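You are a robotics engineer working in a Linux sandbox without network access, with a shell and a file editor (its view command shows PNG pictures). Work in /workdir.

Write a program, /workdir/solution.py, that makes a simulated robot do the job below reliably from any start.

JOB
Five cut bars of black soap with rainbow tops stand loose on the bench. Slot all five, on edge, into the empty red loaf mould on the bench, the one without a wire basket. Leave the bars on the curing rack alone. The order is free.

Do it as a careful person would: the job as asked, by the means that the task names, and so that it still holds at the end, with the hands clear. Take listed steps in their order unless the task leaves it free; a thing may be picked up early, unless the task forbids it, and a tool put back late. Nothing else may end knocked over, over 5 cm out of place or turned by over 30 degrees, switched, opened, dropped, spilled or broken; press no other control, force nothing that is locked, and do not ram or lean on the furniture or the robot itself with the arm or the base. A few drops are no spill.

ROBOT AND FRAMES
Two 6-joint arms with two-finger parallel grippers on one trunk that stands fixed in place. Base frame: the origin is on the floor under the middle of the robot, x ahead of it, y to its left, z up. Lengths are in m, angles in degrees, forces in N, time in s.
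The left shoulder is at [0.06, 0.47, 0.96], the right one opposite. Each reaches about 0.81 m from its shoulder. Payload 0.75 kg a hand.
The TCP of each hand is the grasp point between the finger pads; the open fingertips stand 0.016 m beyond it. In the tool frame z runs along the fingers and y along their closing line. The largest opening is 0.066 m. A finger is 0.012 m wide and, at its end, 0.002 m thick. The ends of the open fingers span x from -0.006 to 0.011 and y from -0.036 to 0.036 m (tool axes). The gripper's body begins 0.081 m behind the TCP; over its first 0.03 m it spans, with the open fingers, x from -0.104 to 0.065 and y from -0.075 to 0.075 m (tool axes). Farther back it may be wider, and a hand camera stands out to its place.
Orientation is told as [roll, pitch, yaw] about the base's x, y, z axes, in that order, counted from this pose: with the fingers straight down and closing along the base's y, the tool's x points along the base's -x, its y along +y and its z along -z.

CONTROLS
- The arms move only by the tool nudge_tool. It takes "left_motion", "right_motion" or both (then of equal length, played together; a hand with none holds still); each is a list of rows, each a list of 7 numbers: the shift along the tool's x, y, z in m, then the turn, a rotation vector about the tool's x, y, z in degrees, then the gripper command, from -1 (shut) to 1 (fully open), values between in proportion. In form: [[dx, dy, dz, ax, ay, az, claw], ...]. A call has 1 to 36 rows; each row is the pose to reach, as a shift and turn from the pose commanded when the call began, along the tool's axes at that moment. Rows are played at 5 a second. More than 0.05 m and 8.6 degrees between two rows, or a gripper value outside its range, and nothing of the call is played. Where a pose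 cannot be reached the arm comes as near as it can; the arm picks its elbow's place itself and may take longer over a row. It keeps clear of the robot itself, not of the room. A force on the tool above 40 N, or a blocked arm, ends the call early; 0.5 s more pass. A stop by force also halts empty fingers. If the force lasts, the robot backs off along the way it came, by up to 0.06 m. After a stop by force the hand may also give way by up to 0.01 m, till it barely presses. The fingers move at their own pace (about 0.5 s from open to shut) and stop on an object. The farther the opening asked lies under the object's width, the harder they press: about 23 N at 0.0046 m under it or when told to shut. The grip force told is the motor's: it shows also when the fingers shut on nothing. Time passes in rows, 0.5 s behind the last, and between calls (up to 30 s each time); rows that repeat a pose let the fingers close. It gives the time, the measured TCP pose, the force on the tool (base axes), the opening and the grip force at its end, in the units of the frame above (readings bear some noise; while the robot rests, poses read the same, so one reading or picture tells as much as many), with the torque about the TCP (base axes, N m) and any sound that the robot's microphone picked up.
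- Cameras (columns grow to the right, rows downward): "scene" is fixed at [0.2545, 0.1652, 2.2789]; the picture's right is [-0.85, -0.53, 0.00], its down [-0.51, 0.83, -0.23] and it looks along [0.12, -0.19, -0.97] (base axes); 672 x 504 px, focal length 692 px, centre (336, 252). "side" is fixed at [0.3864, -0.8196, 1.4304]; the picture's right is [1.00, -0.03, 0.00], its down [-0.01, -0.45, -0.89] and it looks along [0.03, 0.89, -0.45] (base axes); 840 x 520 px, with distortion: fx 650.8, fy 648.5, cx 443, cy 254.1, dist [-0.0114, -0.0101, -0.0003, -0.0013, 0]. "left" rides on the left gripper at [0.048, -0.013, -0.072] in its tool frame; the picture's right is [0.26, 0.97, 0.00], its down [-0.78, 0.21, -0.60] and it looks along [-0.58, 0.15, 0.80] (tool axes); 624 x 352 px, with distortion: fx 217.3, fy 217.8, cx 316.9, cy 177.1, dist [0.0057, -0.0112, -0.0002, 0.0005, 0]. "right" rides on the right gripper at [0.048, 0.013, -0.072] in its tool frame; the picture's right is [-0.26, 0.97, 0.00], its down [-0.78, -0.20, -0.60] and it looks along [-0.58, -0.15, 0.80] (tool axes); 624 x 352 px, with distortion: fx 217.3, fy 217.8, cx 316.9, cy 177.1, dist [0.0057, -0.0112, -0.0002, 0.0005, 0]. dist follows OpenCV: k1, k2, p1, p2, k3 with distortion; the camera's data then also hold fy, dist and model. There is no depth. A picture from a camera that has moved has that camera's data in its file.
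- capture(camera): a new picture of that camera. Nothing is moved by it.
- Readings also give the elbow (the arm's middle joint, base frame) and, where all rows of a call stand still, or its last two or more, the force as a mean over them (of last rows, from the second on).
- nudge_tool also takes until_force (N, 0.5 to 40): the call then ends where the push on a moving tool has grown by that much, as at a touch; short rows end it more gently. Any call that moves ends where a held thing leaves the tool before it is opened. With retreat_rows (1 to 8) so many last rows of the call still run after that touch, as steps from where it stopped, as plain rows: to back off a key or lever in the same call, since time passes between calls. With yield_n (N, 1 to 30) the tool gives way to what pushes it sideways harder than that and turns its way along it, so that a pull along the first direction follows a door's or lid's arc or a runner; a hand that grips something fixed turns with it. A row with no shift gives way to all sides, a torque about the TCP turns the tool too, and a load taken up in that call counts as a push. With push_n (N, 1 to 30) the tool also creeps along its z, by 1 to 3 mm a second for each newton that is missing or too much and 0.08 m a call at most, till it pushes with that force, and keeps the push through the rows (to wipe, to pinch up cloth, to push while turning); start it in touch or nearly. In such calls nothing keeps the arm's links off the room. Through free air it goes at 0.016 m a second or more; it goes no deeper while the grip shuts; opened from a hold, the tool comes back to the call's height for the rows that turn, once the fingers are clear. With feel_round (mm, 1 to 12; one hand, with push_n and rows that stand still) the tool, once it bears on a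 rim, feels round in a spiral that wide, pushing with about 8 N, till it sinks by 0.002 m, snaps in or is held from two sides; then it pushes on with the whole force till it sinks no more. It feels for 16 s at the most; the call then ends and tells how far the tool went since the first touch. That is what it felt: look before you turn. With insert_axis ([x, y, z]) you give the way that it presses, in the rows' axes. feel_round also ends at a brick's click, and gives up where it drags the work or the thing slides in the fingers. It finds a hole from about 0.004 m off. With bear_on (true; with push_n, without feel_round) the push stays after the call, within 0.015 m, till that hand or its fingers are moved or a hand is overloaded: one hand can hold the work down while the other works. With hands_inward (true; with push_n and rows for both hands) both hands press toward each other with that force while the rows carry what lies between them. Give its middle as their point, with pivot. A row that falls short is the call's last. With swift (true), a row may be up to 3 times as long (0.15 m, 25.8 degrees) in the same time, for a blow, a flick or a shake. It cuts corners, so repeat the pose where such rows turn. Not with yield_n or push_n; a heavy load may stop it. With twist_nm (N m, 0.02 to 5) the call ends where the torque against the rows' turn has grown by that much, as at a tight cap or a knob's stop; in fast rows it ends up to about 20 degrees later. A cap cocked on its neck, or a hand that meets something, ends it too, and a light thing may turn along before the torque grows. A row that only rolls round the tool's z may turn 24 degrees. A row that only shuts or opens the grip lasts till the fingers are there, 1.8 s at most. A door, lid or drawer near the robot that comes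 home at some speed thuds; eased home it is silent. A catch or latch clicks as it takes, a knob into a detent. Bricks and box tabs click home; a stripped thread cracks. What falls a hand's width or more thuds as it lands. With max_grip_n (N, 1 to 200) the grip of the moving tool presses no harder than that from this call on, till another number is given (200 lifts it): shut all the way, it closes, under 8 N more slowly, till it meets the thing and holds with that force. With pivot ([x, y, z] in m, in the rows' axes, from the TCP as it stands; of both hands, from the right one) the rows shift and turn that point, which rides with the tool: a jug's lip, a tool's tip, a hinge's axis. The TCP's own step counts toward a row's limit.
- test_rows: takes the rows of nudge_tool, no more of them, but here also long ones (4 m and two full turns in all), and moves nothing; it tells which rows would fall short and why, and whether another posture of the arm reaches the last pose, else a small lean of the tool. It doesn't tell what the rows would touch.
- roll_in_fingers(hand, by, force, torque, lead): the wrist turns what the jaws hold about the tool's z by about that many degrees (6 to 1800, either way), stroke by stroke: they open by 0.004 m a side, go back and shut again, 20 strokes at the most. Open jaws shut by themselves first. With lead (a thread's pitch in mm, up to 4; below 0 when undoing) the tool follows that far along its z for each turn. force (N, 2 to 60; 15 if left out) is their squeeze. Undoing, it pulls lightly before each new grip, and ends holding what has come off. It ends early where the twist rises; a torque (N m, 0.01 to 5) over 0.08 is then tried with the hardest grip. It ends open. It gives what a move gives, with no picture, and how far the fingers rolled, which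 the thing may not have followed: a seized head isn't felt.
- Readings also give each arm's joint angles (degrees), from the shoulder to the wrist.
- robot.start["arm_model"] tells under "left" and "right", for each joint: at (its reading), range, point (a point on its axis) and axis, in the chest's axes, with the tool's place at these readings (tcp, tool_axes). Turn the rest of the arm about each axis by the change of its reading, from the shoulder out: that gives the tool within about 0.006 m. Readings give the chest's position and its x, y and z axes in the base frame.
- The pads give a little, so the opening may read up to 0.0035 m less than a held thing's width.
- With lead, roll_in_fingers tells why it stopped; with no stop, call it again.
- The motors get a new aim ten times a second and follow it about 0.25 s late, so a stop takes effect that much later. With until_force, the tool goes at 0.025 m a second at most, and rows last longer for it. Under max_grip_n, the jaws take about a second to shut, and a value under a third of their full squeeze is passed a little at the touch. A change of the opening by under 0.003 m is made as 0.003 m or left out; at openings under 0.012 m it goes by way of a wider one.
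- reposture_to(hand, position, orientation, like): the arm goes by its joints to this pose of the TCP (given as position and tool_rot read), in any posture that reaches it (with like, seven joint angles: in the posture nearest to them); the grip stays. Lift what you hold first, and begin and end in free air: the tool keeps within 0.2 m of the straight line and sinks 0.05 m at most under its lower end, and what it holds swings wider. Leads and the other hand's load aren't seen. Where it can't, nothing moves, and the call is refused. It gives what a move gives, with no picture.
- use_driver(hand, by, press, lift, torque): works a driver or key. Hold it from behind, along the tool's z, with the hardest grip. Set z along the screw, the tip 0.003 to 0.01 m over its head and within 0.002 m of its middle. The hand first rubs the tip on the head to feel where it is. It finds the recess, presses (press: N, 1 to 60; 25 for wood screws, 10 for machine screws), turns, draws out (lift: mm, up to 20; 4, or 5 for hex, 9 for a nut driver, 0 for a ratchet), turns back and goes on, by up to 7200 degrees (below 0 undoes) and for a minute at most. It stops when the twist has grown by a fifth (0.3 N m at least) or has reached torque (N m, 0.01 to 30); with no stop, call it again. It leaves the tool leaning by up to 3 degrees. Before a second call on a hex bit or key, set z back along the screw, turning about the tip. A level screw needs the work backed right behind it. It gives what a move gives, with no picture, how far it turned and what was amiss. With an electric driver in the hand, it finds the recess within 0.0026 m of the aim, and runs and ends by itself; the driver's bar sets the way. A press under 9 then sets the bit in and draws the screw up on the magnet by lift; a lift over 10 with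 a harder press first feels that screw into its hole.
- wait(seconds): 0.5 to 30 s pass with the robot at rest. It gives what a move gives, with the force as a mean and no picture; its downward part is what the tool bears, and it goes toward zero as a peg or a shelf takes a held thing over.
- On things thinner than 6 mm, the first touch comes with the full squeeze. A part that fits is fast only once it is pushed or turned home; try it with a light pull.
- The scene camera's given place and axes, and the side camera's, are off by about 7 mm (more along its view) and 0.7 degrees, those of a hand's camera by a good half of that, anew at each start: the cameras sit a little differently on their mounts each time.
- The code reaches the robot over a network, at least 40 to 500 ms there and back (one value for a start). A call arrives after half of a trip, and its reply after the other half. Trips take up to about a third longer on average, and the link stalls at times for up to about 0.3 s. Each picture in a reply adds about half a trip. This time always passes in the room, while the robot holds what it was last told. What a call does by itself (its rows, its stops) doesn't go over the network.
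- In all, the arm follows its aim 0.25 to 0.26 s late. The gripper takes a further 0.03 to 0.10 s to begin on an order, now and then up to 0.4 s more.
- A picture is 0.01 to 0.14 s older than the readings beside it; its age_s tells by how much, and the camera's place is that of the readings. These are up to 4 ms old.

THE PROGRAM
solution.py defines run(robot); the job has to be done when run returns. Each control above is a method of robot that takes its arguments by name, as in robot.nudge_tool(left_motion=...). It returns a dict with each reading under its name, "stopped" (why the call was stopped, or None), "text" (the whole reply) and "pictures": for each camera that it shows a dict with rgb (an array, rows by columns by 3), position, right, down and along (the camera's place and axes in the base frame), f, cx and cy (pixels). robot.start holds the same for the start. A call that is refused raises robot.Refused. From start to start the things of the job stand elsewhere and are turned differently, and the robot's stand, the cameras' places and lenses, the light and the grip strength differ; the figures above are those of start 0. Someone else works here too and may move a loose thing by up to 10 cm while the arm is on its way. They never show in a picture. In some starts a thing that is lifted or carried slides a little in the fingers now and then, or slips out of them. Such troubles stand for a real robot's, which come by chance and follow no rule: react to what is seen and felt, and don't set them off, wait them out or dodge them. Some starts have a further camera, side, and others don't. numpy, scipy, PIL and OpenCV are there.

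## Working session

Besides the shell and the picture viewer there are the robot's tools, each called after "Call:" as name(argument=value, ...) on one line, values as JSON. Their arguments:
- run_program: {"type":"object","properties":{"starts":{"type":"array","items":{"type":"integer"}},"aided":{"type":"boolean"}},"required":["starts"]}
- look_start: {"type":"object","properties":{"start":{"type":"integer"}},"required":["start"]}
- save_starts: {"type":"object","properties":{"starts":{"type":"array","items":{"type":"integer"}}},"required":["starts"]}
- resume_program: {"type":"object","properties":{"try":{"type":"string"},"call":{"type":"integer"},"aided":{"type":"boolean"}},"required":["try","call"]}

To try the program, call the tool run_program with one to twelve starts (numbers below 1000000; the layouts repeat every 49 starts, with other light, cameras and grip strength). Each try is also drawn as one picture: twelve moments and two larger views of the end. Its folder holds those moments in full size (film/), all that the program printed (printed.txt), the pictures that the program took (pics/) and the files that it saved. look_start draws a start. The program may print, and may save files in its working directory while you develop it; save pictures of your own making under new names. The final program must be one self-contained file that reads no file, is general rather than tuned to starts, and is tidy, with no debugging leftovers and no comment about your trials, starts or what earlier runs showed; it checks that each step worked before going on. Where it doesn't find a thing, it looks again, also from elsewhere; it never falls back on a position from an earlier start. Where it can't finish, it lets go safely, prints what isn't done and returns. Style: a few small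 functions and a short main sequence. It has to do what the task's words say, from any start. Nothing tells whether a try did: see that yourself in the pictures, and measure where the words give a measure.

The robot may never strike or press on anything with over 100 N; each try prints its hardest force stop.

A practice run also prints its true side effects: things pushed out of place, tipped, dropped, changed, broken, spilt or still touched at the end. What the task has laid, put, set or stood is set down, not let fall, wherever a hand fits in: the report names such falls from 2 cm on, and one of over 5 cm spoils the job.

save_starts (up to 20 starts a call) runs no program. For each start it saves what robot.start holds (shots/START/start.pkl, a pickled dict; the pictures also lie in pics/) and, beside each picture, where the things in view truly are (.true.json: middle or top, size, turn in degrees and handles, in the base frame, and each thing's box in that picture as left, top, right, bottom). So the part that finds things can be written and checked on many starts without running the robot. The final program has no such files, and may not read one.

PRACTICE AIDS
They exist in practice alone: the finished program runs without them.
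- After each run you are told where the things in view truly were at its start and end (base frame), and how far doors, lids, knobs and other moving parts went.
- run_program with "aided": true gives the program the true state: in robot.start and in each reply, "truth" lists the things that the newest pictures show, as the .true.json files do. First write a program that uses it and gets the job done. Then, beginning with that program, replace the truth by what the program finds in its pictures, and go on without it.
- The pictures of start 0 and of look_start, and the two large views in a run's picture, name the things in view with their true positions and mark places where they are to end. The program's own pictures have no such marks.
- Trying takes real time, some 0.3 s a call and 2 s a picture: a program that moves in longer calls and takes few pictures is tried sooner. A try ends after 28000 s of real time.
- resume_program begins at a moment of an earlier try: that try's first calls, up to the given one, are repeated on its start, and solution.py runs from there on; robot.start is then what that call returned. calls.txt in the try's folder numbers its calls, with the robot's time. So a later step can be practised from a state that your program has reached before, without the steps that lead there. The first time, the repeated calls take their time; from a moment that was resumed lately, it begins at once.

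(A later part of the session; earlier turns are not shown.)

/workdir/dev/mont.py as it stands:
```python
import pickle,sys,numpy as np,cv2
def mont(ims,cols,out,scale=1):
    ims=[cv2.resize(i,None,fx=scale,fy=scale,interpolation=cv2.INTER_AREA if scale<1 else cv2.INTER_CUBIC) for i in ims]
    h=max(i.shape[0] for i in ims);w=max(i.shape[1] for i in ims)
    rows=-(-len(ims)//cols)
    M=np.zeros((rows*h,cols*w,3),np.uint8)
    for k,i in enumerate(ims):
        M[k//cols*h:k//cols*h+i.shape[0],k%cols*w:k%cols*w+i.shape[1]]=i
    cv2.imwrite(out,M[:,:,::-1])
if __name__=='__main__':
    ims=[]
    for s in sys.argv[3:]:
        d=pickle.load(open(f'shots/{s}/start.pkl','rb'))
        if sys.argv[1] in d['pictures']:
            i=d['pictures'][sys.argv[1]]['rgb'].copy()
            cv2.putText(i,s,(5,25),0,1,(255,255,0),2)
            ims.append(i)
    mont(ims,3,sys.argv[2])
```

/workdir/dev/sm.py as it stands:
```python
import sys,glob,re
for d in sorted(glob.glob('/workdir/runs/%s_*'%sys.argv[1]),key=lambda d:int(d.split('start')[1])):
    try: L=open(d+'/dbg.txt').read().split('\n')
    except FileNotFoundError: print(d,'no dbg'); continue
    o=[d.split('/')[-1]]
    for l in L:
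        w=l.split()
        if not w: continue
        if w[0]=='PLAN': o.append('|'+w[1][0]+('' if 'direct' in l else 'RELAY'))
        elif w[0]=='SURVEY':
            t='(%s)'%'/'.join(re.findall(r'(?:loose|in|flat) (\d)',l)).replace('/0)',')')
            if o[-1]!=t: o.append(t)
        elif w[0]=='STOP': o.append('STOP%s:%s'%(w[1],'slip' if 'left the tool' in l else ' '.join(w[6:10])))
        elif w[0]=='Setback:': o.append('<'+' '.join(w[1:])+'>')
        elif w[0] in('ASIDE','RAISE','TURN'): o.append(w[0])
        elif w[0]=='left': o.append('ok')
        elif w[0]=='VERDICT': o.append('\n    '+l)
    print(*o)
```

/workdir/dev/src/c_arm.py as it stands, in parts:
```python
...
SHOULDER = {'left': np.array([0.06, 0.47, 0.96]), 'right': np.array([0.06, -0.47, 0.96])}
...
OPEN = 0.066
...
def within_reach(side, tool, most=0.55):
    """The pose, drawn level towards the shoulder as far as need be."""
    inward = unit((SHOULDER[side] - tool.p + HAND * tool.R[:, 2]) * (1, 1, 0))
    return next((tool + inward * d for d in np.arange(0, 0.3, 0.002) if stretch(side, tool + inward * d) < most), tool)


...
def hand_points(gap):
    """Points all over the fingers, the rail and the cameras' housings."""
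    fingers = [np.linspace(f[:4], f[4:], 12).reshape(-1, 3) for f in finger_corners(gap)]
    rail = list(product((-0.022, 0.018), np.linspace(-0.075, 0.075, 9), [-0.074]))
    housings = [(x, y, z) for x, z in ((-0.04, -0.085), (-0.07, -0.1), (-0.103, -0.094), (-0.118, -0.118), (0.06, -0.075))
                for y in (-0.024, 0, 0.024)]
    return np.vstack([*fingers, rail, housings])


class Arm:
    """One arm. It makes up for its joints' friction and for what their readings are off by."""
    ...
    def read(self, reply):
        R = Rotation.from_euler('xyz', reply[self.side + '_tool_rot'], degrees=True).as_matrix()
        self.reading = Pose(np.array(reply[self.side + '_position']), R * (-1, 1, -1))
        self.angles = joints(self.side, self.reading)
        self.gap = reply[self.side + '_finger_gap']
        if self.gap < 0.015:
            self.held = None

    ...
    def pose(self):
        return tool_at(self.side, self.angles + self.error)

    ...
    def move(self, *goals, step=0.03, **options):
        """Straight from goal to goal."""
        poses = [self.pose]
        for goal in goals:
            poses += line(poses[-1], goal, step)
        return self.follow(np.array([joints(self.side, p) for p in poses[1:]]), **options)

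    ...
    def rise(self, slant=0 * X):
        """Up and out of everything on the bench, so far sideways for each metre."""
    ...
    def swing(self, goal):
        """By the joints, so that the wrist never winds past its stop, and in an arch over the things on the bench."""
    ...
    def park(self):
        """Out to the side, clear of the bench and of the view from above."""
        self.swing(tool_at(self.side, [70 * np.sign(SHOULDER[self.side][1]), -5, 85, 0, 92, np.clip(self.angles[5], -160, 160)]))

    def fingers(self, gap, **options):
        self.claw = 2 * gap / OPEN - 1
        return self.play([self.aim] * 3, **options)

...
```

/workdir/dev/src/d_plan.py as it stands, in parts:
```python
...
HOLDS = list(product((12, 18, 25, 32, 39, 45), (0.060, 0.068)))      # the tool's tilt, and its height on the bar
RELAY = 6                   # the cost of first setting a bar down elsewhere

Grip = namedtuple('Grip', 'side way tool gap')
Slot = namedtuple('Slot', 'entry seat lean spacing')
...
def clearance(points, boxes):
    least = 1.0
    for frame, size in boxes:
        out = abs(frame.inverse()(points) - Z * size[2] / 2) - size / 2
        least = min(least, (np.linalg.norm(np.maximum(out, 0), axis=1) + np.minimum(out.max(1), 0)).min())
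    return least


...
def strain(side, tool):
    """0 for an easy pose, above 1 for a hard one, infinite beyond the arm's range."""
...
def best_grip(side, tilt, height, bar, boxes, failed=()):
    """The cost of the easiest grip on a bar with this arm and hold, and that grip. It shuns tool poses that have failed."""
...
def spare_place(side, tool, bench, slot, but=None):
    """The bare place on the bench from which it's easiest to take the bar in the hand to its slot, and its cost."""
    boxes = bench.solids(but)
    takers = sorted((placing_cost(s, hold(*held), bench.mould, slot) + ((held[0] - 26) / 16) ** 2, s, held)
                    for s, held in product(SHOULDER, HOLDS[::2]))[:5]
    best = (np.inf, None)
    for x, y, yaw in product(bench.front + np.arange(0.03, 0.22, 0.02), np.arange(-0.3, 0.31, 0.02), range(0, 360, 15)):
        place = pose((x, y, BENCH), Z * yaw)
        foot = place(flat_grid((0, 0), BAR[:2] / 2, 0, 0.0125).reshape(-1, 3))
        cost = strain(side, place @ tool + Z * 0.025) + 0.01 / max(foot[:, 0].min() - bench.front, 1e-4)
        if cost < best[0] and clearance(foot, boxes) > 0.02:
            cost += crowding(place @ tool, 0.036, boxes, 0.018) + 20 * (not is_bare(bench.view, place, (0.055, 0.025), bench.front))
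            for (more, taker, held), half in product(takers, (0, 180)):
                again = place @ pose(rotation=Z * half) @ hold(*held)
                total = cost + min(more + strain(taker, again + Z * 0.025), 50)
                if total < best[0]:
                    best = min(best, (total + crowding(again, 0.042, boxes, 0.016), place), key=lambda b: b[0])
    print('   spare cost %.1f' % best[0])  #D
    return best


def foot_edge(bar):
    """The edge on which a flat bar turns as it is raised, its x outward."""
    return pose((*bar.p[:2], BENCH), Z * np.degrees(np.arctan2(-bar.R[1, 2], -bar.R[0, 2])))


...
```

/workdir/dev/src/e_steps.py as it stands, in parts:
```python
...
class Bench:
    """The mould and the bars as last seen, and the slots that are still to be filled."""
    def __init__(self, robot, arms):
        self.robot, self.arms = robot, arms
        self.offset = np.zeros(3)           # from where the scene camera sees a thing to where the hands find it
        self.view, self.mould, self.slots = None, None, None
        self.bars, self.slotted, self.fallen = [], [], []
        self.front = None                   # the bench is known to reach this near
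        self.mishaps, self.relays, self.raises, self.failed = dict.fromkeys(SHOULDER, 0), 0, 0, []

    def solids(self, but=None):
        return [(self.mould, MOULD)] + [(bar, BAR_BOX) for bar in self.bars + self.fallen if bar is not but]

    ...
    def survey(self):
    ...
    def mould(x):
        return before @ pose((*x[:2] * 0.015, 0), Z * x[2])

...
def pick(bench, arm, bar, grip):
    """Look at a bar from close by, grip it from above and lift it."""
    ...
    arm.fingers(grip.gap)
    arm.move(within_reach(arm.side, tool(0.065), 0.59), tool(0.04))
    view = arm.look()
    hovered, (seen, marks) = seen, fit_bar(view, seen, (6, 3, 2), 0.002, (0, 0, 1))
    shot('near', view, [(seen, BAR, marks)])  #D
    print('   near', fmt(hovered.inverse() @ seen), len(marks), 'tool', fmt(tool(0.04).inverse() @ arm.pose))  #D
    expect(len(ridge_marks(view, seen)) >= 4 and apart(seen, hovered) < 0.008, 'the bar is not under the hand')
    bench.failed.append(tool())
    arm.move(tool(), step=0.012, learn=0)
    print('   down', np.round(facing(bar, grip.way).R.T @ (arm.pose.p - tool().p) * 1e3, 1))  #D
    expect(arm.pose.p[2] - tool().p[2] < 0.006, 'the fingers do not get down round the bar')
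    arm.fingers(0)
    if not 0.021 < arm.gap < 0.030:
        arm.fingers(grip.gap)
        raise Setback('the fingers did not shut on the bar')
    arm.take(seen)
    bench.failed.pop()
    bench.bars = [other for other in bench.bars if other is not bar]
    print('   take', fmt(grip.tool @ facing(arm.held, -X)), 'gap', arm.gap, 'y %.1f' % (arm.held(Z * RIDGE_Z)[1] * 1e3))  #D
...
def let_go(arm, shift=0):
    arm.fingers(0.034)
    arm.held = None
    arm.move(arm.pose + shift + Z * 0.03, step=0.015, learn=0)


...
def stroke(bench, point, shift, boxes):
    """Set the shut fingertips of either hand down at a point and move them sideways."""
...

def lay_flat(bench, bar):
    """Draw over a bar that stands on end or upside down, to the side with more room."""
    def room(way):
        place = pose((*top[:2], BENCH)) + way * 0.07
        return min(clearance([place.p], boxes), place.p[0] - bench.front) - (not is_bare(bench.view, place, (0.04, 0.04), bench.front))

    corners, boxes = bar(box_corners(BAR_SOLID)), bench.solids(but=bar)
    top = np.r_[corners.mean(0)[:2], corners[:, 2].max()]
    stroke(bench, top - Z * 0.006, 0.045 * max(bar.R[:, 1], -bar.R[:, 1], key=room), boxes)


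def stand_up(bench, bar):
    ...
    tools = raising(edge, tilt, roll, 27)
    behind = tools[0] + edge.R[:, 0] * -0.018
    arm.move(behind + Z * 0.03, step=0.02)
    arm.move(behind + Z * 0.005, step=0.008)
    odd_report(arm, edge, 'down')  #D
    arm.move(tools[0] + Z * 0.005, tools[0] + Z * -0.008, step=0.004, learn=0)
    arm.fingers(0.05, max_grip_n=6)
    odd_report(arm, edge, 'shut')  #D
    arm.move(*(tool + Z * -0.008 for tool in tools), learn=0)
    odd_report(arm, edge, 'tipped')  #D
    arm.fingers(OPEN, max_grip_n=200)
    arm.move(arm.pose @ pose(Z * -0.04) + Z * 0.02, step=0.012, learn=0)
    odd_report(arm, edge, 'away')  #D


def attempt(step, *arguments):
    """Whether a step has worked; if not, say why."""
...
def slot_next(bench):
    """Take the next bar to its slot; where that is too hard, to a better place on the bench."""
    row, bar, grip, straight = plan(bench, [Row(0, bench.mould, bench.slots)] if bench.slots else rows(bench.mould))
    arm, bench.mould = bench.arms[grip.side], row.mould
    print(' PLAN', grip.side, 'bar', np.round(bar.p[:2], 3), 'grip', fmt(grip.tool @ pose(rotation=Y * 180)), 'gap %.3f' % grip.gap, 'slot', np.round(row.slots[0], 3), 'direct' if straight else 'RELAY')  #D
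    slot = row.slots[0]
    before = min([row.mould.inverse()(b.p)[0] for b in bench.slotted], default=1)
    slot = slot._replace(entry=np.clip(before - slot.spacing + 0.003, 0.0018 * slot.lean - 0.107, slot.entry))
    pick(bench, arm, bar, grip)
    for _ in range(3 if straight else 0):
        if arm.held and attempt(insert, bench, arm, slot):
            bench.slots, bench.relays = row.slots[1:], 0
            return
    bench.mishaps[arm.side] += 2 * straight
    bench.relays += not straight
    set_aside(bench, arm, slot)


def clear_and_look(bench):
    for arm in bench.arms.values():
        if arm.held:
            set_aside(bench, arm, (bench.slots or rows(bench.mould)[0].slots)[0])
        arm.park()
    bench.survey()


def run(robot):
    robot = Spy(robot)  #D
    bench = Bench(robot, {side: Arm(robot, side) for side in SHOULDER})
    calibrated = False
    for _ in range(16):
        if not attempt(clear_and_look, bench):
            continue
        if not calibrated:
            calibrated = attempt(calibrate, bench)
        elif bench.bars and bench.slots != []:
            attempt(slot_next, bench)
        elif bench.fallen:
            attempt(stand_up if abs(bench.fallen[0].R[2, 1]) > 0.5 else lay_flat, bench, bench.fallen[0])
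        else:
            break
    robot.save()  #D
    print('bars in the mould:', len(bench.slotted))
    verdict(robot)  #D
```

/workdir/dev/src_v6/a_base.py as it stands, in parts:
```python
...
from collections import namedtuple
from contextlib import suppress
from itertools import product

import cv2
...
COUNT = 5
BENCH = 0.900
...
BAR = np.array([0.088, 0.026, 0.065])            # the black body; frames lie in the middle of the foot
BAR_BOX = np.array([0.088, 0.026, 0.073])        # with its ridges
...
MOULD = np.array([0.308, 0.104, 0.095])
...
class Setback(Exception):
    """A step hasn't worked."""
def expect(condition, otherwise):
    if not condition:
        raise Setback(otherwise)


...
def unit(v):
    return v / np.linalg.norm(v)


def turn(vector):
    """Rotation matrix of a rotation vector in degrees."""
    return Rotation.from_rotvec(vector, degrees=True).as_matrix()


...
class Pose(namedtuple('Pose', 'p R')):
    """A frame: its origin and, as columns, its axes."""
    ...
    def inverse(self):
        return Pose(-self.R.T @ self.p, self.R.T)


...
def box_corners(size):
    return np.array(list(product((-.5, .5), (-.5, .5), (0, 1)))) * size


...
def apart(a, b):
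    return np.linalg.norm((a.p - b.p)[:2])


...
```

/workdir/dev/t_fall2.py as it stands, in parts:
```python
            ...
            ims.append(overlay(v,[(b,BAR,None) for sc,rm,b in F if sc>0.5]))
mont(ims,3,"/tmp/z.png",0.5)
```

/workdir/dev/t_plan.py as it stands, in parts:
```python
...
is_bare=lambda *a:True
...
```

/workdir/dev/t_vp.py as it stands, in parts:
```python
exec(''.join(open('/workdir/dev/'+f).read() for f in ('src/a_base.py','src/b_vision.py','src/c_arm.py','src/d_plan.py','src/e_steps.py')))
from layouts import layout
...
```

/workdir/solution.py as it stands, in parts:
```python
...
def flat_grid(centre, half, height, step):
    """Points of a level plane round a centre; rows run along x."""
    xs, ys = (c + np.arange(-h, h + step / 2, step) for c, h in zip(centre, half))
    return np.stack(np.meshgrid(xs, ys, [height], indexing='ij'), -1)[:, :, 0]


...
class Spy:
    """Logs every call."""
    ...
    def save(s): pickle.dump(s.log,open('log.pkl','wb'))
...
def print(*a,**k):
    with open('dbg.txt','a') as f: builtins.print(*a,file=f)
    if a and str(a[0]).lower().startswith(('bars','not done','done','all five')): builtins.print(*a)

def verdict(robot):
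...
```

```bash
cd /workdir/dev; python3 - <<'E'
p='src/a_base.py'; s=open(p).read()
s=s.replace("from contextlib import suppress\n","from contextlib import suppress\nfrom functools import partial\n")
open(p,'w').write(s)

p='src/c_arm.py'; s=open(p).read()
s=s.replace('''    """Points all over the fingers, the rail and the cameras' housings."""''','''    """Points all over the fingers, the rail, the cameras' housings and the wrist."""''')
s=s.replace('''    return np.vstack([*fingers, rail, housings])''','''    wrist = list(product((-0.028, 0.028), (-0.028, 0.028), (-0.12, -0.16, -0.2)))
    return np.vstack([*fingers, rail, housings, wrist])''')
open(p,'w').write(s)

p='src/d_plan.py'; s=open(p).read()
s=s.replace("for tool in tools)\n\n\ndef plan_raising","for tool in [*tools, tools[-1] @ pose(Z * -0.025)])\n\n\ndef plan_raising")
s=s.replace('''def foot_edge(bar):''','''def slant_inward(bench, arm):
    """How a held bar can rise so that it comes away from the bench's front edge, where nothing is in the way."""
    bar = arm.pose @ arm.held
    points = np.vstack([arm.pose(hand_points(arm.gap)), bar(FOOT)])
    for way in (X, X + Y / 2, X - Y / 2, X + Y, X - Y):
        slant = way * np.clip((bench.front + 0.1 - bar.p[0]) / 0.1, 0, 0.8)
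        if (clearance(np.vstack([points + (Z + slant) * h for h in np.arange(0.02, 0.1, 0.01)]), bench.solids()) > 0.015
                and strain(arm.side, arm.pose + (Z + slant) * 0.1) < 3):
            return slant
    return 0 * X


def foot_edge(bar):''')
s=s.replace("foot = place(flat_grid((0, 0), BAR[:2] / 2, 0, 0.0125).reshape(-1, 3))","foot = place(FOOT)")
s=s.replace('''RELAY = 6                   # the cost of first setting a bar down elsewhere
''','''RELAY = 6                   # the cost of first setting a bar down elsewhere
FOOT = flat_grid((0, 0), BAR[:2] / 2, 0, 0.0125).reshape(-1, 3)
''')
open(p,'w').write(s)

p='src/e_steps.py'; s=open(p).read()
s=s.replace("""learn=0)
    arm.rise()
""","""learn=0)
    arm.rise(slant_inward(bench, arm))
""")
s=s.replace("self.mishaps, self.relays, self.raises, self.failed = dict.fromkeys(SHOULDER, 0), 0, 0, []","self.mishaps, self.failed = dict.fromkeys(SHOULDER, 0), []\n        self.relays = self.raises = self.nudges = 0")
s=s.replace("arm.move(arm.pose @ pose(Z * -0.04) + Z * 0.02, step=0.012, learn=0)","arm.move(arm.pose @ pose(Z * -0.025) + Z * 0.025, step=0.012, learn=0)")
s=s.replace('''def lay_flat''','''def make_room(bench, bar):
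    """Push the mould a little away from a bar that stands too close to it for a finger."""
    place = bench.mould.inverse()(bar.p) * (1, 1, 0)
    wall = np.clip(place, -MOULD / 2, MOULD / 2)
    away = bench.mould.R @ unit(wall - place)
    bench.nudges, bench.failed = bench.nudges + 1, []
    stroke(bench, bench.mould(wall + Z * (MOULD[2] - 0.01)) - away * 0.016, away * 0.027, [])


def lay_flat''')
s=s.replace('''    slot = row.slots[0]
    before''','''    misses = sum(apart(bar, tool) < 0.04 for tool in bench.failed)
    if bench.nudges < 2 and clearance(bar(np.outer((0.5, -0.5), Y * BAR)), [(row.mould + Z * -0.01, MOULD)]) < (0.025 if misses else 0.008):
        return make_room(bench, bar)
    expect(misses < 4, 'the fingers find no room round the bar')
    slot = row.slots[0]
    before''')
s=s.replace("bench.slots, bench.relays = row.slots[1:], 0","bench.slots, bench.relays = row.slots[1:] or row.slots, 0")
a=s.index("def run(robot)")
s=s[:a]+'''def steps_left(bench):
    """What there is to do, the most promising first."""
    if bench.front is None:
        return [calibrate]
    return ([slot_next] if bench.bars else []) + [partial(stand_up if abs(bar.R[2, 1]) > 0.5 else lay_flat, bar=bar) for bar in bench.fallen]


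def run(robot):
    robot = Spy(robot)  #D
    bench, setbacks = Bench(robot, {side: Arm(robot, side) for side in SHOULDER}), 0
    for rounds_left in reversed(range(32)):
        if attempt(clear_and_look, bench):
            steps = steps_left(bench)
            if not steps or not rounds_left or setbacks >= 8:
                break
            setbacks = 0 if attempt(steps[setbacks // 2 % len(steps)], bench) else setbacks + 1
            if 'HOOK' in globals(): HOOK(bench)  #D
    robot.save()  #D
    missing = COUNT - len(bench.slotted)
    print(f'Not done: {missing} of the bars not seen on edge in the mould.' if missing else 'All five bars are on edge in the mould.')
    verdict(robot)  #D
'''
open(p,'w').write(s)

p='sm.py'; s=open(p).read()
s=s.replace("('ASIDE','RAISE','TURN')","('ASIDE','RAISE','STROKE','UPSET')")
open(p,'w').write(s)
E
cat > x_hook.py <<'E'
def upset(bench,rng,mode):
    """Test helper: take a bar and leave it flat (F), on end (E) or against the mould (M)."""
    c=[(best_grip(side,tilt,0.06,b,bench.solids(but=b))+(b,)) for b in bench.bars for side in SHOULDER for tilt in ((45,) if mode=='E' else (18,32))]
    cost,grip,bar=min(c,key=lambda c:c[0]+rng.uniform(0,2)); arm=bench.arms[grip.side]
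    pick(bench,arm,bar,grip)
    S=bench.solids()
    for n in range(30000):
        if mode=='M':
            s=rng.choice([-1,1]); b=bench.mould@pose((rng.uniform(-.13,.13),s*0.085,0),Z*(rng.choice([0,180])+rng.uniform(-6,6))); mid=b.p; T=b@arm.grip+Z*-0.002
            if strain(arm.side,T+Z*0.04)<1 and mid[0]>bench.front+0.05 and clearance(b(FOOT),S[1:])>0.03 and clearance(T(hand_points(0.036)),S)>0.004: break
            continue
        R=turn(Z*rng.uniform(0,360))@(turn(Y*-68) if mode=='E' else turn(X*rng.choice([-40,40])))
        mid=np.array([bench.front+rng.uniform(0.085,0.22),rng.uniform(-0.4,0.4),0]); b=Pose(mid-R@(Z*0.035),R)
        b=b+Z*(BENCH+0.001-b(box_corners(BAR))[:,2].min()); T=b@arm.grip
        if clearance(np.array([[*mid[:2],BENCH]]),S)>0.08-n*1e-6 and strain(arm.side,T+Z*0.04)<1 and T(hand_points(0.05))[:,2].min()>BENCH+0.008 and clearance(T(hand_points(0.066)),S)>0.012 and is_bare(bench.view,pose((*mid[:2],BENCH)),(0.06,0.06),bench.front): break
    else: raise Setback('no place')
    print('UPSET',mode,np.round(mid,3))
    arm.swing(within_reach(arm.side,T+Z*0.12)); arm.move(T+Z*0.02); arm.move(T,step=0.006)
    if mode=='M':
        let_go(arm); arm.rise(); arm.park(); bench.survey()
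        b=min(bench.bars,key=lambda o:apart(o,b)); w=-s*bench.mould.R[:,1]
        return stroke(bench,b.p-w*0.035+Z*0.006,w*0.043,[(b+w*0.03,BAR_BOX)]+bench.solids(but=b))
    arm.fingers(OPEN); arm.held=None
    arm.move(arm.pose@pose(Z*-0.05)+Z*0.02,step=0.015)
_todo=list(MODES)
def HOOK(bench):
    if bench.front is None or not _todo or len(bench.bars)>AT or any(a.held for a in bench.arms.values()): return
    if AT==5 and not _todo[1:]: pass
    rng=np.random.default_rng(int(abs(bench.mould.p[0])*1e6)+len(_todo))
    while _todo:
        clear_and_look(bench)
        if bench.bars: attempt(upset,bench,rng,_todo[0])
        _todo.pop(0)
    print('STATE',bench.robot.n,dict(arms={s:(a.error.tolist(),a.eye.p.tolist(),a.eye.R.tolist()) for s,a in bench.arms.items()},offset=bench.offset.tolist(),front=float(bench.front)))
E
./exp.sh x_hook.py "MODES='EF';AT=2"; python3 -m pyflakes ../solution.py; python3 t_plan.py 0 3 2>&1 | tail -5 | cut -c1-250
```

```text
 0 14/-47|r32|r32|r32|RELAY l32 >10.6|r39h s3|l45 5s
 3 6/94|r32|r32|r39|l25|l25 3s
python3.13: No module named pyflakes
```

Call:
run_program(starts=[2,9,7,22], aided=true)

```text
start 2: the program ran to its end; ended at 1212 s after 448 calls; force stops 0; side effects: none; picture: runs/042_start2/film.png
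truly, at the start (base frame, m): bar of rainbow soap middle [0.234, 0.194, 0.936], turned -98.0 degrees; spare mould top [0.378, -0.01, 0.906], turned 168.0 degrees; bar of rainbow soap middle [0.269, -0.325, 0.936], turned 145.0 degrees; bar of rainbow soap middle [0.399, 0.183, 0.936], turned -85.0 degrees; bar of rainbow soap middle [0.259, -0.201, 0.936], turned 53.0 degrees; bar of rainbow soap middle [0.476, -0.271, 0.936], turned 63.0 degrees; key of the stick blender middle [0.545, 0.66, 1.208], slid to -0.0 (shut 0.0, open 0.003); stick blender middle [0.57, 0.66, 1.07], turned -90.0 degrees; kitchen scale tare button middle [0.574, 0.32, 0.919], slid to -0.0 (shut 0.0, open 0.002); empty loaf mould middle [0.378, -0.01, 0.947], turned 168.0 degrees; mixing pitcher middle [0.654, 0.554, 0.978], turned -10.0 degrees; kitchen scale middle [0.66, 0.375, 0.909], turned -90.0 degrees; pink spatula spoon middle [0.562, 0.208, 0.904], turned -47.0 degrees; cup of green batter middle [0.67, -0.375, 0.95], turned -80.0 degrees; dial middle [0.6, 0.78, 0.948], turned to 0.0 degrees (shut 0.0, open 355.0); top left drawer unit drawer middle [0.471, 0.68, 0.765], slid to 0.0 (shut 0.0, open 0.475)
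truly, at the end (base frame, m): bar of rainbow soap middle [0.334, -0.001, 0.942], turned 78.0 degrees; spare mould top [0.378, -0.011, 0.906], turned 168.0 degrees; bar of rainbow soap middle [0.467, -0.03, 0.942], turned -102.0 degrees; bar of rainbow soap middle [0.294, 0.447, 0.913], turned -130.0 degrees; bar of rainbow soap middle [0.425, -0.021, 0.942], turned -101.0 degrees; bar of rainbow soap middle [0.379, -0.011, 0.942], turned 78.0 degrees; soap trimming middle [0.373, -0.874, 0.906], turned -18.0 degrees; soap trimming middle [0.402, -0.831, 0.904], turned -65.0 degrees; soap trimming middle [0.401, -0.917, 0.904], turned 29.0 degrees; key of the stick blender middle [0.545, 0.66, 1.208], slid to -0.0 (shut 0.0, open 0.003); stick blender middle [0.57, 0.66, 1.07], turned -90.0 degrees; sponge middle [0.555, -0.79, 0.916]
truly, parts that move: key of the stick blender slides from 0 (shut) to 3 (open) mm: -0 at the start, -0 to -0 on the way, -0 at the end; kitchen scale tare button slides from 0 (shut) to 2 (open) mm: -0 at the start, -0 to -0 on the way, -0 at the end; dial turns from 0 (shut) to 355 (open) degrees: 0 at the start, 0 to 0 on the way, 0 at the end; top left drawer unit drawer slides from 0 (shut) to 475 (open) mm: 0 at the start, 0 to 0 on the way, 0 at the end; top right drawer unit drawer slides from 0 (shut) to 475 (open) mm: 0 at the start, 0 to 0 on the way, 0 at the end; microwave door turns from 0 (shut) to 100 (open) degrees: 0 at the start, 0 to 0 on the way, 0 at the end; trigger of the thermometer slides from 0 (shut) to 5 (open) mm: -0 at the start, -0 to -0 on the way, -0 at the end; emulsifying disc turns from 0 (shut) to 360 (open) degrees: 0 at the start, 0 to 0 on the way, 0 at the end
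Not done: 1 of the bars not seen on edge in the mould.

start 9: the program ran to its end; ended at 978 s after 427 calls; force stops 0; side effects: none; picture: runs/042_start9/film.png
truly, at the start (base frame, m): bar of rainbow soap middle [0.246, 0.128, 0.936], turned -91.0 degrees; spare mould top [0.442, -0.027, 0.906], turned -171.0 degrees; bar of rainbow soap middle [0.241, -0.288, 0.936], turned 112.0 degrees; bar of rainbow soap middle [0.364, 0.297, 0.936], turned -143.0 degrees; bar of rainbow soap middle [0.35, -0.149, 0.936], turned 171.0 degrees; bar of rainbow soap middle [0.356, -0.286, 0.936], turned -163.0 degrees; empty loaf mould middle [0.442, -0.027, 0.947], turned -171.0 degrees; pink spatula spoon middle [0.562, 0.258, 0.904], turned -47.0 degrees; cup of green batter middle [0.67, -0.325, 0.95], turned -80.0 degrees
truly, at the end (base frame, m): bar of rainbow soap middle [0.494, -0.019, 0.942], turned -81.0 degrees; bar of rainbow soap middle [0.468, -0.024, 0.942], turned -81.0 degrees; bar of rainbow soap middle [0.394, -0.036, 0.942], turned -81.0 degrees; bar of rainbow soap middle [0.431, -0.029, 0.942], turned 99.0 degrees; bar of rainbow soap middle [0.348, -0.044, 0.942], turned 99.0 degrees; batch card middle [0.305, 0.995, 0.9], turned 0.0 degrees; key of the stick blender middle [0.545, 0.71, 1.208], slid to -0.0 (shut 0.0, open 0.003); rubber stamp middle [0.44, 0.995, 0.939], turned -90.0 degrees; stick blender middle [0.57, 0.71, 1.07], turned -90.0 degrees; sponge middle [0.555, -0.74, 0.916]
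truly, parts that move: key of the stick blender slides from 0 (shut) to 3 (open) mm: -0 at the start, -0 to -0 on the way, -0 at the end; dial turns from 0 (shut) to 355 (open) degrees: 0 at the start, 0 to 0 on the way, 0 at the end; kitchen scale tare button slides from 0 (shut) to 2 (open) mm: -0 at the start, -0 to -0 on the way, -0 at the end; microwave door turns from 0 (shut) to 100 (open) degrees: 0 at the start, 0 to 0 on the way, 0 at the end; trigger of the thermometer slides from 0 (shut) to 5 (open) mm: -0 at the start, -0 to -0 on the way, -0 at the end; emulsifying disc turns from 0 (shut) to 360 (open) degrees: 0 at the start, 0 to 0 on the way, 0 at the end; hot plate stir dial turns from 0 (shut) to 180 (open) degrees: 0 at the start, 0 to 0 on the way, 0 at the end
All five bars are on edge in the mould.

start 7: the program ran to its end; ended at 2093 s after 857 calls; force stops 0; side effects: none; picture: runs/042_start7/film.png
truly, at the start (base frame, m): bar of rainbow soap middle [0.33, 0.389, 0.936], turned -117.0 degrees; spare mould top [0.362, 0.094, 0.906], turned 165.0 degrees; bar of rainbow soap middle [0.25, -0.118, 0.936], turned -133.0 degrees; bar of rainbow soap middle [0.381, 0.257, 0.936], turned 94.0 degrees; bar of rainbow soap middle [0.361, -0.166, 0.936], turned -28.0 degrees; bar of rainbow soap middle [0.353, -0.053, 0.936], turned 42.0 degrees; empty loaf mould middle [0.362, 0.094, 0.947], turned 165.0 degrees; empty mixing cup middle [0.57, -0.475, 0.95], turned -90.0 degrees; soap trimming middle [0.373, -0.724, 0.906], turned -18.0 degrees; pink spatula spoon middle [0.562, 0.358, 0.904], turned -47.0 degrees; sponge middle [0.555, -0.64, 0.916]; soap trimming middle [0.401, -0.767, 0.904], turned 29.0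 degrees; swirl stick middle [0.63, -0.375, 0.903], turned 1.0 degrees; soap trimming middle [0.368, -0.813, 0.905], turned 76.0 degrees; kitchen scale tare button middle [0.574, 0.47, 0.919], slid to -0.0 (shut 0.0, open 0.002); teal spatula spoon middle [0.63, -0.325, 0.904], turned 6.0 degrees
truly, at the end (base frame, m): bar of rainbow soap middle [0.363, 0.095, 0.942], turned 75.0 degrees; spare mould top [0.362, 0.095, 0.906], turned 165.0 degrees; bar of rainbow soap middle [0.453, 0.071, 0.942], turned -105.0 degrees; bar of rainbow soap middle [0.409, 0.083, 0.942], turned 75.0 degrees; bar of rainbow soap middle [0.4, -0.088, 0.913], turned -43.0 degrees; bar of rainbow soap middle [0.32, 0.106, 0.942], turned 75.0 degrees; washing-up liquid middle [0.3, -0.905, 1.006], turned -110.0 degrees; soap trimming middle [0.373, -0.724, 0.906], turned -18.0 degrees; soap trimming middle [0.368, -0.813, 0.905], turned 76.0 degrees; soap trimming middle [0.401, -0.767, 0.904], turned 29.0 degrees; soap trimming middle [0.403, -0.681, 0.904], turned -65.0 degrees; stick blender middle [0.57, 0.81, 1.07], turned -90.0 degrees; batch card middle [0.305, 1.095, 0.9], turned 0.0 degrees; sponge middle [0.555, -0.64, 0.916]
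truly, parts that move: kitchen scale tare button slides from 0 (shut) to 2 (open) mm: -0 at the start, -0 to -0 on the way, -0 at the end; key of the stick blender slides from 0 (shut) to 3 (open) mm: -0 at the start, -0 to -0 on the way, -0 at the end; microwave door turns from 0 (shut) to 100 (open) degrees: 0 at the start, 0 to 0 on the way, 0 at the end
Not done: 1 of the bars not seen on edge in the mould.

start 22: the program ran to its end; ended at 1042 s after 396 calls; force stops 0; side effects: none; picture: runs/042_start22/film.png
truly, at the start (base frame, m): bar of rainbow soap middle [0.341, 0.165, 0.936], turned -17.0 degrees; spare mould top [0.329, -0.012, 0.906], turned -180.0 degrees; bar of rainbow soap middle [0.288, -0.218, 0.936], turned -65.0 degrees; bar of rainbow soap middle [0.477, 0.128, 0.936], turned 166.0 degrees; bar of rainbow soap middle [0.315, -0.112, 0.936], turned -19.0 degrees; bar of rainbow soap middle [0.427, -0.262, 0.936], turned 26.0 degrees; empty loaf mould middle [0.329, -0.012, 0.947], turned -180.0 degrees; pink spatula spoon middle [0.562, 0.258, 0.904], turned -47.0 degrees; cup of green batter middle [0.67, -0.325, 0.95], turned -80.0 degrees
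truly, at the end (base frame, m): bar of rainbow soap middle [0.234, -0.014, 0.942], turned 90.0 degrees; spare mould top [0.33, -0.013, 0.906], turned 180.0 degrees; bar of rainbow soap middle [0.284, -0.013, 0.942], turned -90.0 degrees; bar of rainbow soap middle [0.331, -0.014, 0.942], turned 90.0 degrees; bar of rainbow soap middle [0.423, -0.014, 0.942], turned -90.0 degrees; bar of rainbow soap middle [0.379, -0.014, 0.942], turned -90.0 degrees; soap trimming middle [0.373, -0.824, 0.906], turned -18.0 degrees; soap trimming middle [0.402, -0.781, 0.904], turned -65.0 degrees; soap trimming middle [0.368, -0.913, 0.905], turned 76.0 degrees; soap trimming middle [0.401, -0.867, 0.904], turned 29.0 degrees; batch card middle [0.305, 0.995, 0.9], turned 0.0 degrees; key of the stick blender middle [0.545, 0.71, 1.208], slid to -0.0 (shut 0.0, open 0.003); stick blender middle [0.57, 0.71, 1.07], turned -90.0 degrees; rubber stamp middle [0.44, 0.995, 0.939], turned -90.0 degrees; sponge middle [0.555, -0.74, 0.916]
truly, parts that move: key of the stick blender slides from 0 (shut) to 3 (open) mm: -0 at the start, -0 to -0 on the way, -0 at the end; dial turns from 0 (shut) to 355 (open) degrees: 0 at the start, 0 to 0 on the way, 0 at the end; kitchen scale tare button slides from 0 (shut) to 2 (open) mm: -0 at the start, -0 to -0 on the way, -0 at the end; top left drawer unit drawer slides from 0 (shut) to 475 (open) mm: 0 at the start, 0 to 0 on the way, 0 at the end; microwave door turns from 0 (shut) to 100 (open) degrees: 0 at the start, 0 to 0 on the way, 0 at the end
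All five bars are on edge in the mould.
```

```bash
cd /workdir/dev; python3 sm.py 042 | cut -c1-700
```

```text
042_start2 (5/0/0) |r ok (4/1/0) |r ok (3/2/0) |r ok (2/3/0) UPSET (1/3/1) UPSET (1/3/1) |l <a bar is not where it was> (1/3/1) |l <a bar is not where it was> (0/3/2) STROKE (1/3/1) |l <a bar is not where it was> (0/3/2) RAISE (1/3/1) |l ok (1/4/0) |l <a bar is not where it was> (0/4/1) STROKE (0/4/0) 
    VERDICT OUT[0.294, 0.447, 0.913]/90 in-48/0/0 in-91/0/0 in0/0/0 in45/0/0 mould moved [ 0. -1.] 0.0
042_start7 (5/0/0) |l ok (4/1/0) |l STOP75:slip <the bar has slipped out> (3/1/1) |l ok (2/2/1) UPSET (1/2/2) UPSET (0/2/3) <there is no room to raise the bar> (0/2/3) <there is no room to raise the bar> (0/2/3) STROKE (0/2/3) <there is no room to raise the bar> (0/2/3) <there is no room to raise the bar> (0/2/3) RAISE <the hand does not come up> (1/2/2) |l ok (0/3/2) <there is no room to raise the bar> (0/3/2) <there is no room to raise the bar> (0/3/2) STROKE (0/3/2) RAISE (1/3/1) |rRELAY ASIDE (1/3/1) |l ok (0/4/1) <there is no room to raise the bar> (0/4/1) <there is no room to raise the bar> (0/4/1) <there is no room to raise the bar> (0/4/1) <there is no room to raise the bar> (0/4/1) 
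    VERDICT OUT[0.4, -0.088, 0.913]/90 in-48/0/0 in-94/0/0 in0/0/0 in43/0/0 mould moved [0. 1.] 0.0
042_start9 (5/0/0) |r ok (4/1/0) |r ok (3/2/0) |r ok (2/3/0) UPSET (1/3/1) UPSET (0/3/2) STROKE (0/3/2) RAISE (1/3/1) |l ok (0/4/1) STROKE (0/4/1) RAISE (1/4/0) |r ok (0/5/0) 
    VERDICT in-26/0/0 in-52/0/0 in11/0/0 in48/0/0 in95/0/0 mould moved [ 0. -1.] 0.0
042_start22 (5/0/0) |r ok (4/1/0) |r ok (3/2/0) |l ok (2/3/0) UPSET (1/3/1) UPSET (0/3/2) RAISE (1/3/1) |r ok (0/4/1) STROKE (1/4/0) |l <a bar is not where it was> (0/4/1) RAISE (1/4/0) |l ok (0/5/0) 
    VERDICT in-1/0/0 in-48/0/0 in-92/0/0 in46/0/0 in96/0/0 mould moved [ 1. -1.] 360.0
```

```bash
cd /workdir/dev; for s in 2 7; do echo == $s; sed -n '/UPSET/,$p' ../runs/042_start$s/dbg.txt | grep -v "track\|hover\|near\|  down \[\|take\|high\|low \|ends\|STATE" | cut -c1-175 | head -48; done; ls ../runs/042_start2 | grep scene | tail -42 | tr '\n' ' '
```

```text
== 2
UPSET E [0.356 0.382 0.   ]
SURVEY call 166 loose 1 in 3 flat 1 at [ 4 51 95]
UPSET F [0.41  0.244 0.   ]
SURVEY call 209 loose 1 in 3 flat 1 at [ 4 52 95]
 PLAN left bar [0.377 0.264] grip [-9.0 0.0 60.0 | 0.0 25.0 0.0] gap 0.055 slot [-0.047 -0.047  6.     0.047] direct
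Setback: a bar is not where it was
SURVEY call 236 loose 1 in 3 flat 1 at [ 4 52 96]
 PLAN left bar [0.379 0.265] grip [-9.0 0.0 60.0 | 0.0 25.0 0.0] gap 0.055 slot [-0.047 -0.047  6.     0.047] direct
Setback: a bar is not where it was
SURVEY call 263 loose 0 in 3 flat 2 at [ 4 51 95]
   STROKE left [0.356 0.38  0.982] [0.041 0.019 0.   ] -0.0
SURVEY call 291 loose 1 in 3 flat 1 at [ 4 52 95]
 PLAN left bar [0.379 0.265] grip [-9.0 0.0 60.0 | 0.0 25.0 0.0] gap 0.055 slot [-0.047 -0.047  6.     0.047] direct
Setback: a bar is not where it was
SURVEY call 318 loose 0 in 3 flat 2 at [ 4 52 96]
   raising cost 0.0 ('left', 0, -1, array([0., 0., 0.])) edge [348.9 415.5 900.0 | 0.0 0.0 116.8]
   RAISE left 0 -1
   fallen 1.64 [0.6 2.1 0.0 | 0.0 0.0 1.2]
     down tcp [-54.  -4.  38.] q [-23.  17.  97.   9.  77. -56.] gap 0.0654 0.1 F [ 4. -1.  7.] bar [-36.   2.  13.] tilt 90
     shut tcp [-36.  -5.  35.] q [-21.  15. 100.  10.  75. -55.] gap 0.0654 5.4 F [-3. -2. 26.] bar [-27.   2.  13.] tilt 90
     tipped tcp [36. -8. 52.] q [ 37.   9. 133. -69.  78.  49.] gap 0.0661 7.3 F [ 0. -1. 28.] bar [12. -0. 38.] tilt 15
     away tcp [57. -6. 84.] q [ 42.   4. 130. -64.  85.  42.] gap 0.0661 0.1 F [ -0.  -2. -11.] bar [22. -1. 36.] tilt 0
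SURVEY call 357 loose 1 in 3 flat 1 at [ 4 51 96]
 PLAN left bar [0.34  0.437] grip [-9.0 0.0 60.0 | 0.0 25.0 0.0] gap 0.055 slot [-0.047 -0.047  6.     0.047] direct
   left
SURVEY call 388 loose 1 in 4 flat 0 at [-42   4  51  95]
 PLAN left bar [0.379 0.265] grip [-9.0 0.0 60.0 | 0.0 25.0 0.0] gap 0.055 slot [-0.096 -0.096  3.     0.049] direct
Setback: a bar is not where it was
SURVEY call 418 loose 0 in 4 flat 1 at [-42   4  52  95]
   raising cost 6.1 ('left', 30, -1, array([-0.12,  0.21,  0.  ])) edge [442.8 218.2 900.0 | 0.0 0.0 -39.0]
   STROKE left [0.417 0.239 0.919] [-0.12  0.21  0.  ] -0.0
SURVEY call 448 loose 0 in 4 flat 0 at [-42   4  52  96]
Not done: 1 of the bars not seen on edge in the mould.
VERDICT OUT[0.294, 0.447, 0.913]/90 in-48/0/0 in-91/0/0 in0/0/0 in45/0/0 mould moved [ 0. -1.] 0.0
== 7
UPSET E [ 0.34  -0.394  0.   ]
SURVEY call 196 loose 1 in 2 flat 2 at [48 93]
UPSET F [ 0.388 -0.098  0.   ]
SURVEY call 238 loose 0 in 2 flat 3 at [48 93]
   raising cost 271.9 ('left', -30, -1, array([-0.12, -0.03,  0.  ])) edge [420.8 -60.6 900.0 | 0.0 0.0 47.5]
Setback: there is no room to raise the bar
SURVEY call 261 loose 0 in 2 flat 3 at [48 93]
   raising cost 271.8 ('left', -30, -1, array([-0.12, -0.03,  0.  ])) edge [420.9 -60.6 900.0 | 0.0 0.0 47.4]
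Setback: there is no room to raise the bar
SURVEY call 284 loose 0 in 2 flat 3 at [48 93]
   raising cost 4.7 ('left', 30, 1, array([-0.03, -0.09,  0.  ])) edge [322.6 456.4 900.0 | 0.0 0.0 2.7]
   STROKE left [0.29  0.455 0.919] [-0.03 -0.09  0.  ] -0.0
SURVEY call 313 loose 0 in 2 flat 3 at [48 93]
   raising cost 271.8 ('left', -30, -1, array([-0.12, -0.03,  0.  ])) edge [420.8 -60.6 900.0 | 0.0 0.0 47.5]
Setback: there is no room to raise the bar
SURVEY call 336 loose 0 in 2 flat 3 at [48 93]
   raising cost 271.8 ('left', -30, -1, array([-0.12, -0.03,  0.  ])) edge [420.9 -60.6 900.0 | 0.0 0.0 47.5]
Setback: there is no room to raise the bar
SURVEY call 359 loose 0 in 2 flat 3 at [48 93]
   raising cost 2.0 ('left', 30, 1, array([0., 0., 0.])) edge [298.7 367.5 900.0 | 0.0 0.0 2.5]
   RAISE left 30 1
   fallen 1.56 [4.1 1.7 0.0 | 0.0 0.0 -1.0]
     down tcp [-53.  12.  35.] q [  4. -23. 141. -38.  55. -66.] gap 0.0658 0.1 F [-0. -1.  7.] bar [-32.   0.  13.] tilt 90
     shut tcp [-29.  10.  32.] q [  4. -18. 139. -42.  51. -61.] gap 0.0659 7.3 F [-7.  1. 24.] bar [-17.  -3.  13.] tilt 90
     tipped tcp [39.  9. 48.] q [   3.   39.   88.  -35.  114. -105.] gap 0.066 7.4 F [-9. -1. 19.] bar [25. -5. 38.] tilt 10
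     away tcp [58. 22. 83.] q [   4.   39.   80.  -36.  121. -109.] gap 0.066 0.0 F [-1. -1. -8.] bar [29. -5. 36.] tilt 0
Setback: the hand does not come up
SURVEY call 404 loose 1 in 2 flat 2 at [48 93]
 PLAN left bar [0.325 0.363] grip [-9.0 0.0 60.0 | 0.0 25.0 0.0] gap 0.055 slot [0.    0.    6.    0.047] direct
   left
SURVEY call 456 loose 0 in 3 flat 2 at [ 0 48 93]
   raising cost 271.9 ('left', -30, -1, array([-0.12, -0.03,  0.  ])) edge [420.8 -60.5 900.0 | 0.0 0.0 47.6]
Setback: there is no room to raise the bar
SURVEY call 479 loose 0 in 3 flat 2 at [ 0 48 93]
   raising cost 271.8 ('left', -30, -1, array([-0.12, -0.03,  0.  ])) edge [420.8 -60.6 900.0 | 0.0 0.0 47.4]
Setback: there is no room to raise the bar
SURVEY call 502 loose 0 in 3 flat 2 at [ 0 48 93]
   STROKE right [ 0.34  -0.386  0.982] [ 0.012  0.043 -0.   ] -0.0
SURVEY call 532 loose 0 in 3 flat 2 at [ 0 48 93]
   raising cost 3.3 ('right', 30, -1, array([0., 0., 0.])) edge [375.3 -382.4 900.0 | 0.0 0.0 -20.0]
   RAISE right 30 -1
   fallen 1.47 [-5.1 -3.8 0.0 | 0.0 0.0 -0.2]
     down tcp [-52. -12.  35.] q [  5. -14. 135.  33.  39.  85.] gap 0.0656 0.1 F [ 0. -1.  9.] bar [-31.   2.  13.] tilt 90
     shut tcp [-27.  -8.  34.] q [  2.  -9. 133.  39.  36.  76.] gap 0.0588 4.1 F [-3. -2. 18.] bar [-12.   5.  13.] tilt 90
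     tipped tcp [40. -8. 54.] q [-10.  43.  80.  43. 111. 110.] gap 0.0618 10.0 F [-3.  3. 21.] bar [23.  7. 38.] tilt 17
     away tcp [ 60. -22.  87.] q [-12.  43.  72.  44. 118. 114.] gap 0.066 0.1 F [-4.  1. -7.] bar [33.  7. 36.] tilt 0
SURVEY call 573 loose 1 in 3 flat 1 at [ 0 48 93]
   spare cost 0.3
v047_scene.jpg v051_scene.jpg v052_scene.jpg v053_scene.jpg v054_scene.jpg v055_scene.jpg v057_scene.jpg v058_scene.jpg v059_scene.jpg v060_scene.jpg v061_scene.jpg v063_scene.jpg v064_scene.jpg v065_scene.jpg v066_scene.jpg v067_scene.jpg v068_scene.jpg v069_scene.jpg v070_scene.jpg v071_scene.jpg v072_scene.jpg v074_scene.jpg v075_scene.jpg v076_scene.jpg v077_scene.jpg v078_scene.jpg v080_scene.jpg v081_scene.jpg v082_scene.jpg v083_scene.jpg v084_scene.jpg v090_scene.jpg v092_scene.jpg v093_scene.jpg v094_scene.jpg v095_scene.jpg v096_scene.jpg v097_scene.jpg v098_scene.jpg v099_scene.jpg v100_scene.jpg v101_scene.jpg 
```

```bash
cd /workdir/dev; python3 - <<'E'
import cv2,sys
from mont import mont
ims=[]
for n in (51,52,53,54,97,98,99,100,101):
    i=cv2.imread('../runs/042_start2/v%03d_scene.jpg'%n)[:,:,::-1].copy(); cv2.putText(i,str(n),(10,40),0,1.3,(255,255,0),3); ims.append(cv2.resize(i,None,fx=1248/i.shape[1],fy=1248/i.shape[1]))
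mont(ims,3,'/tmp/z.png',0.5)
E
```

```text
(no output)
```

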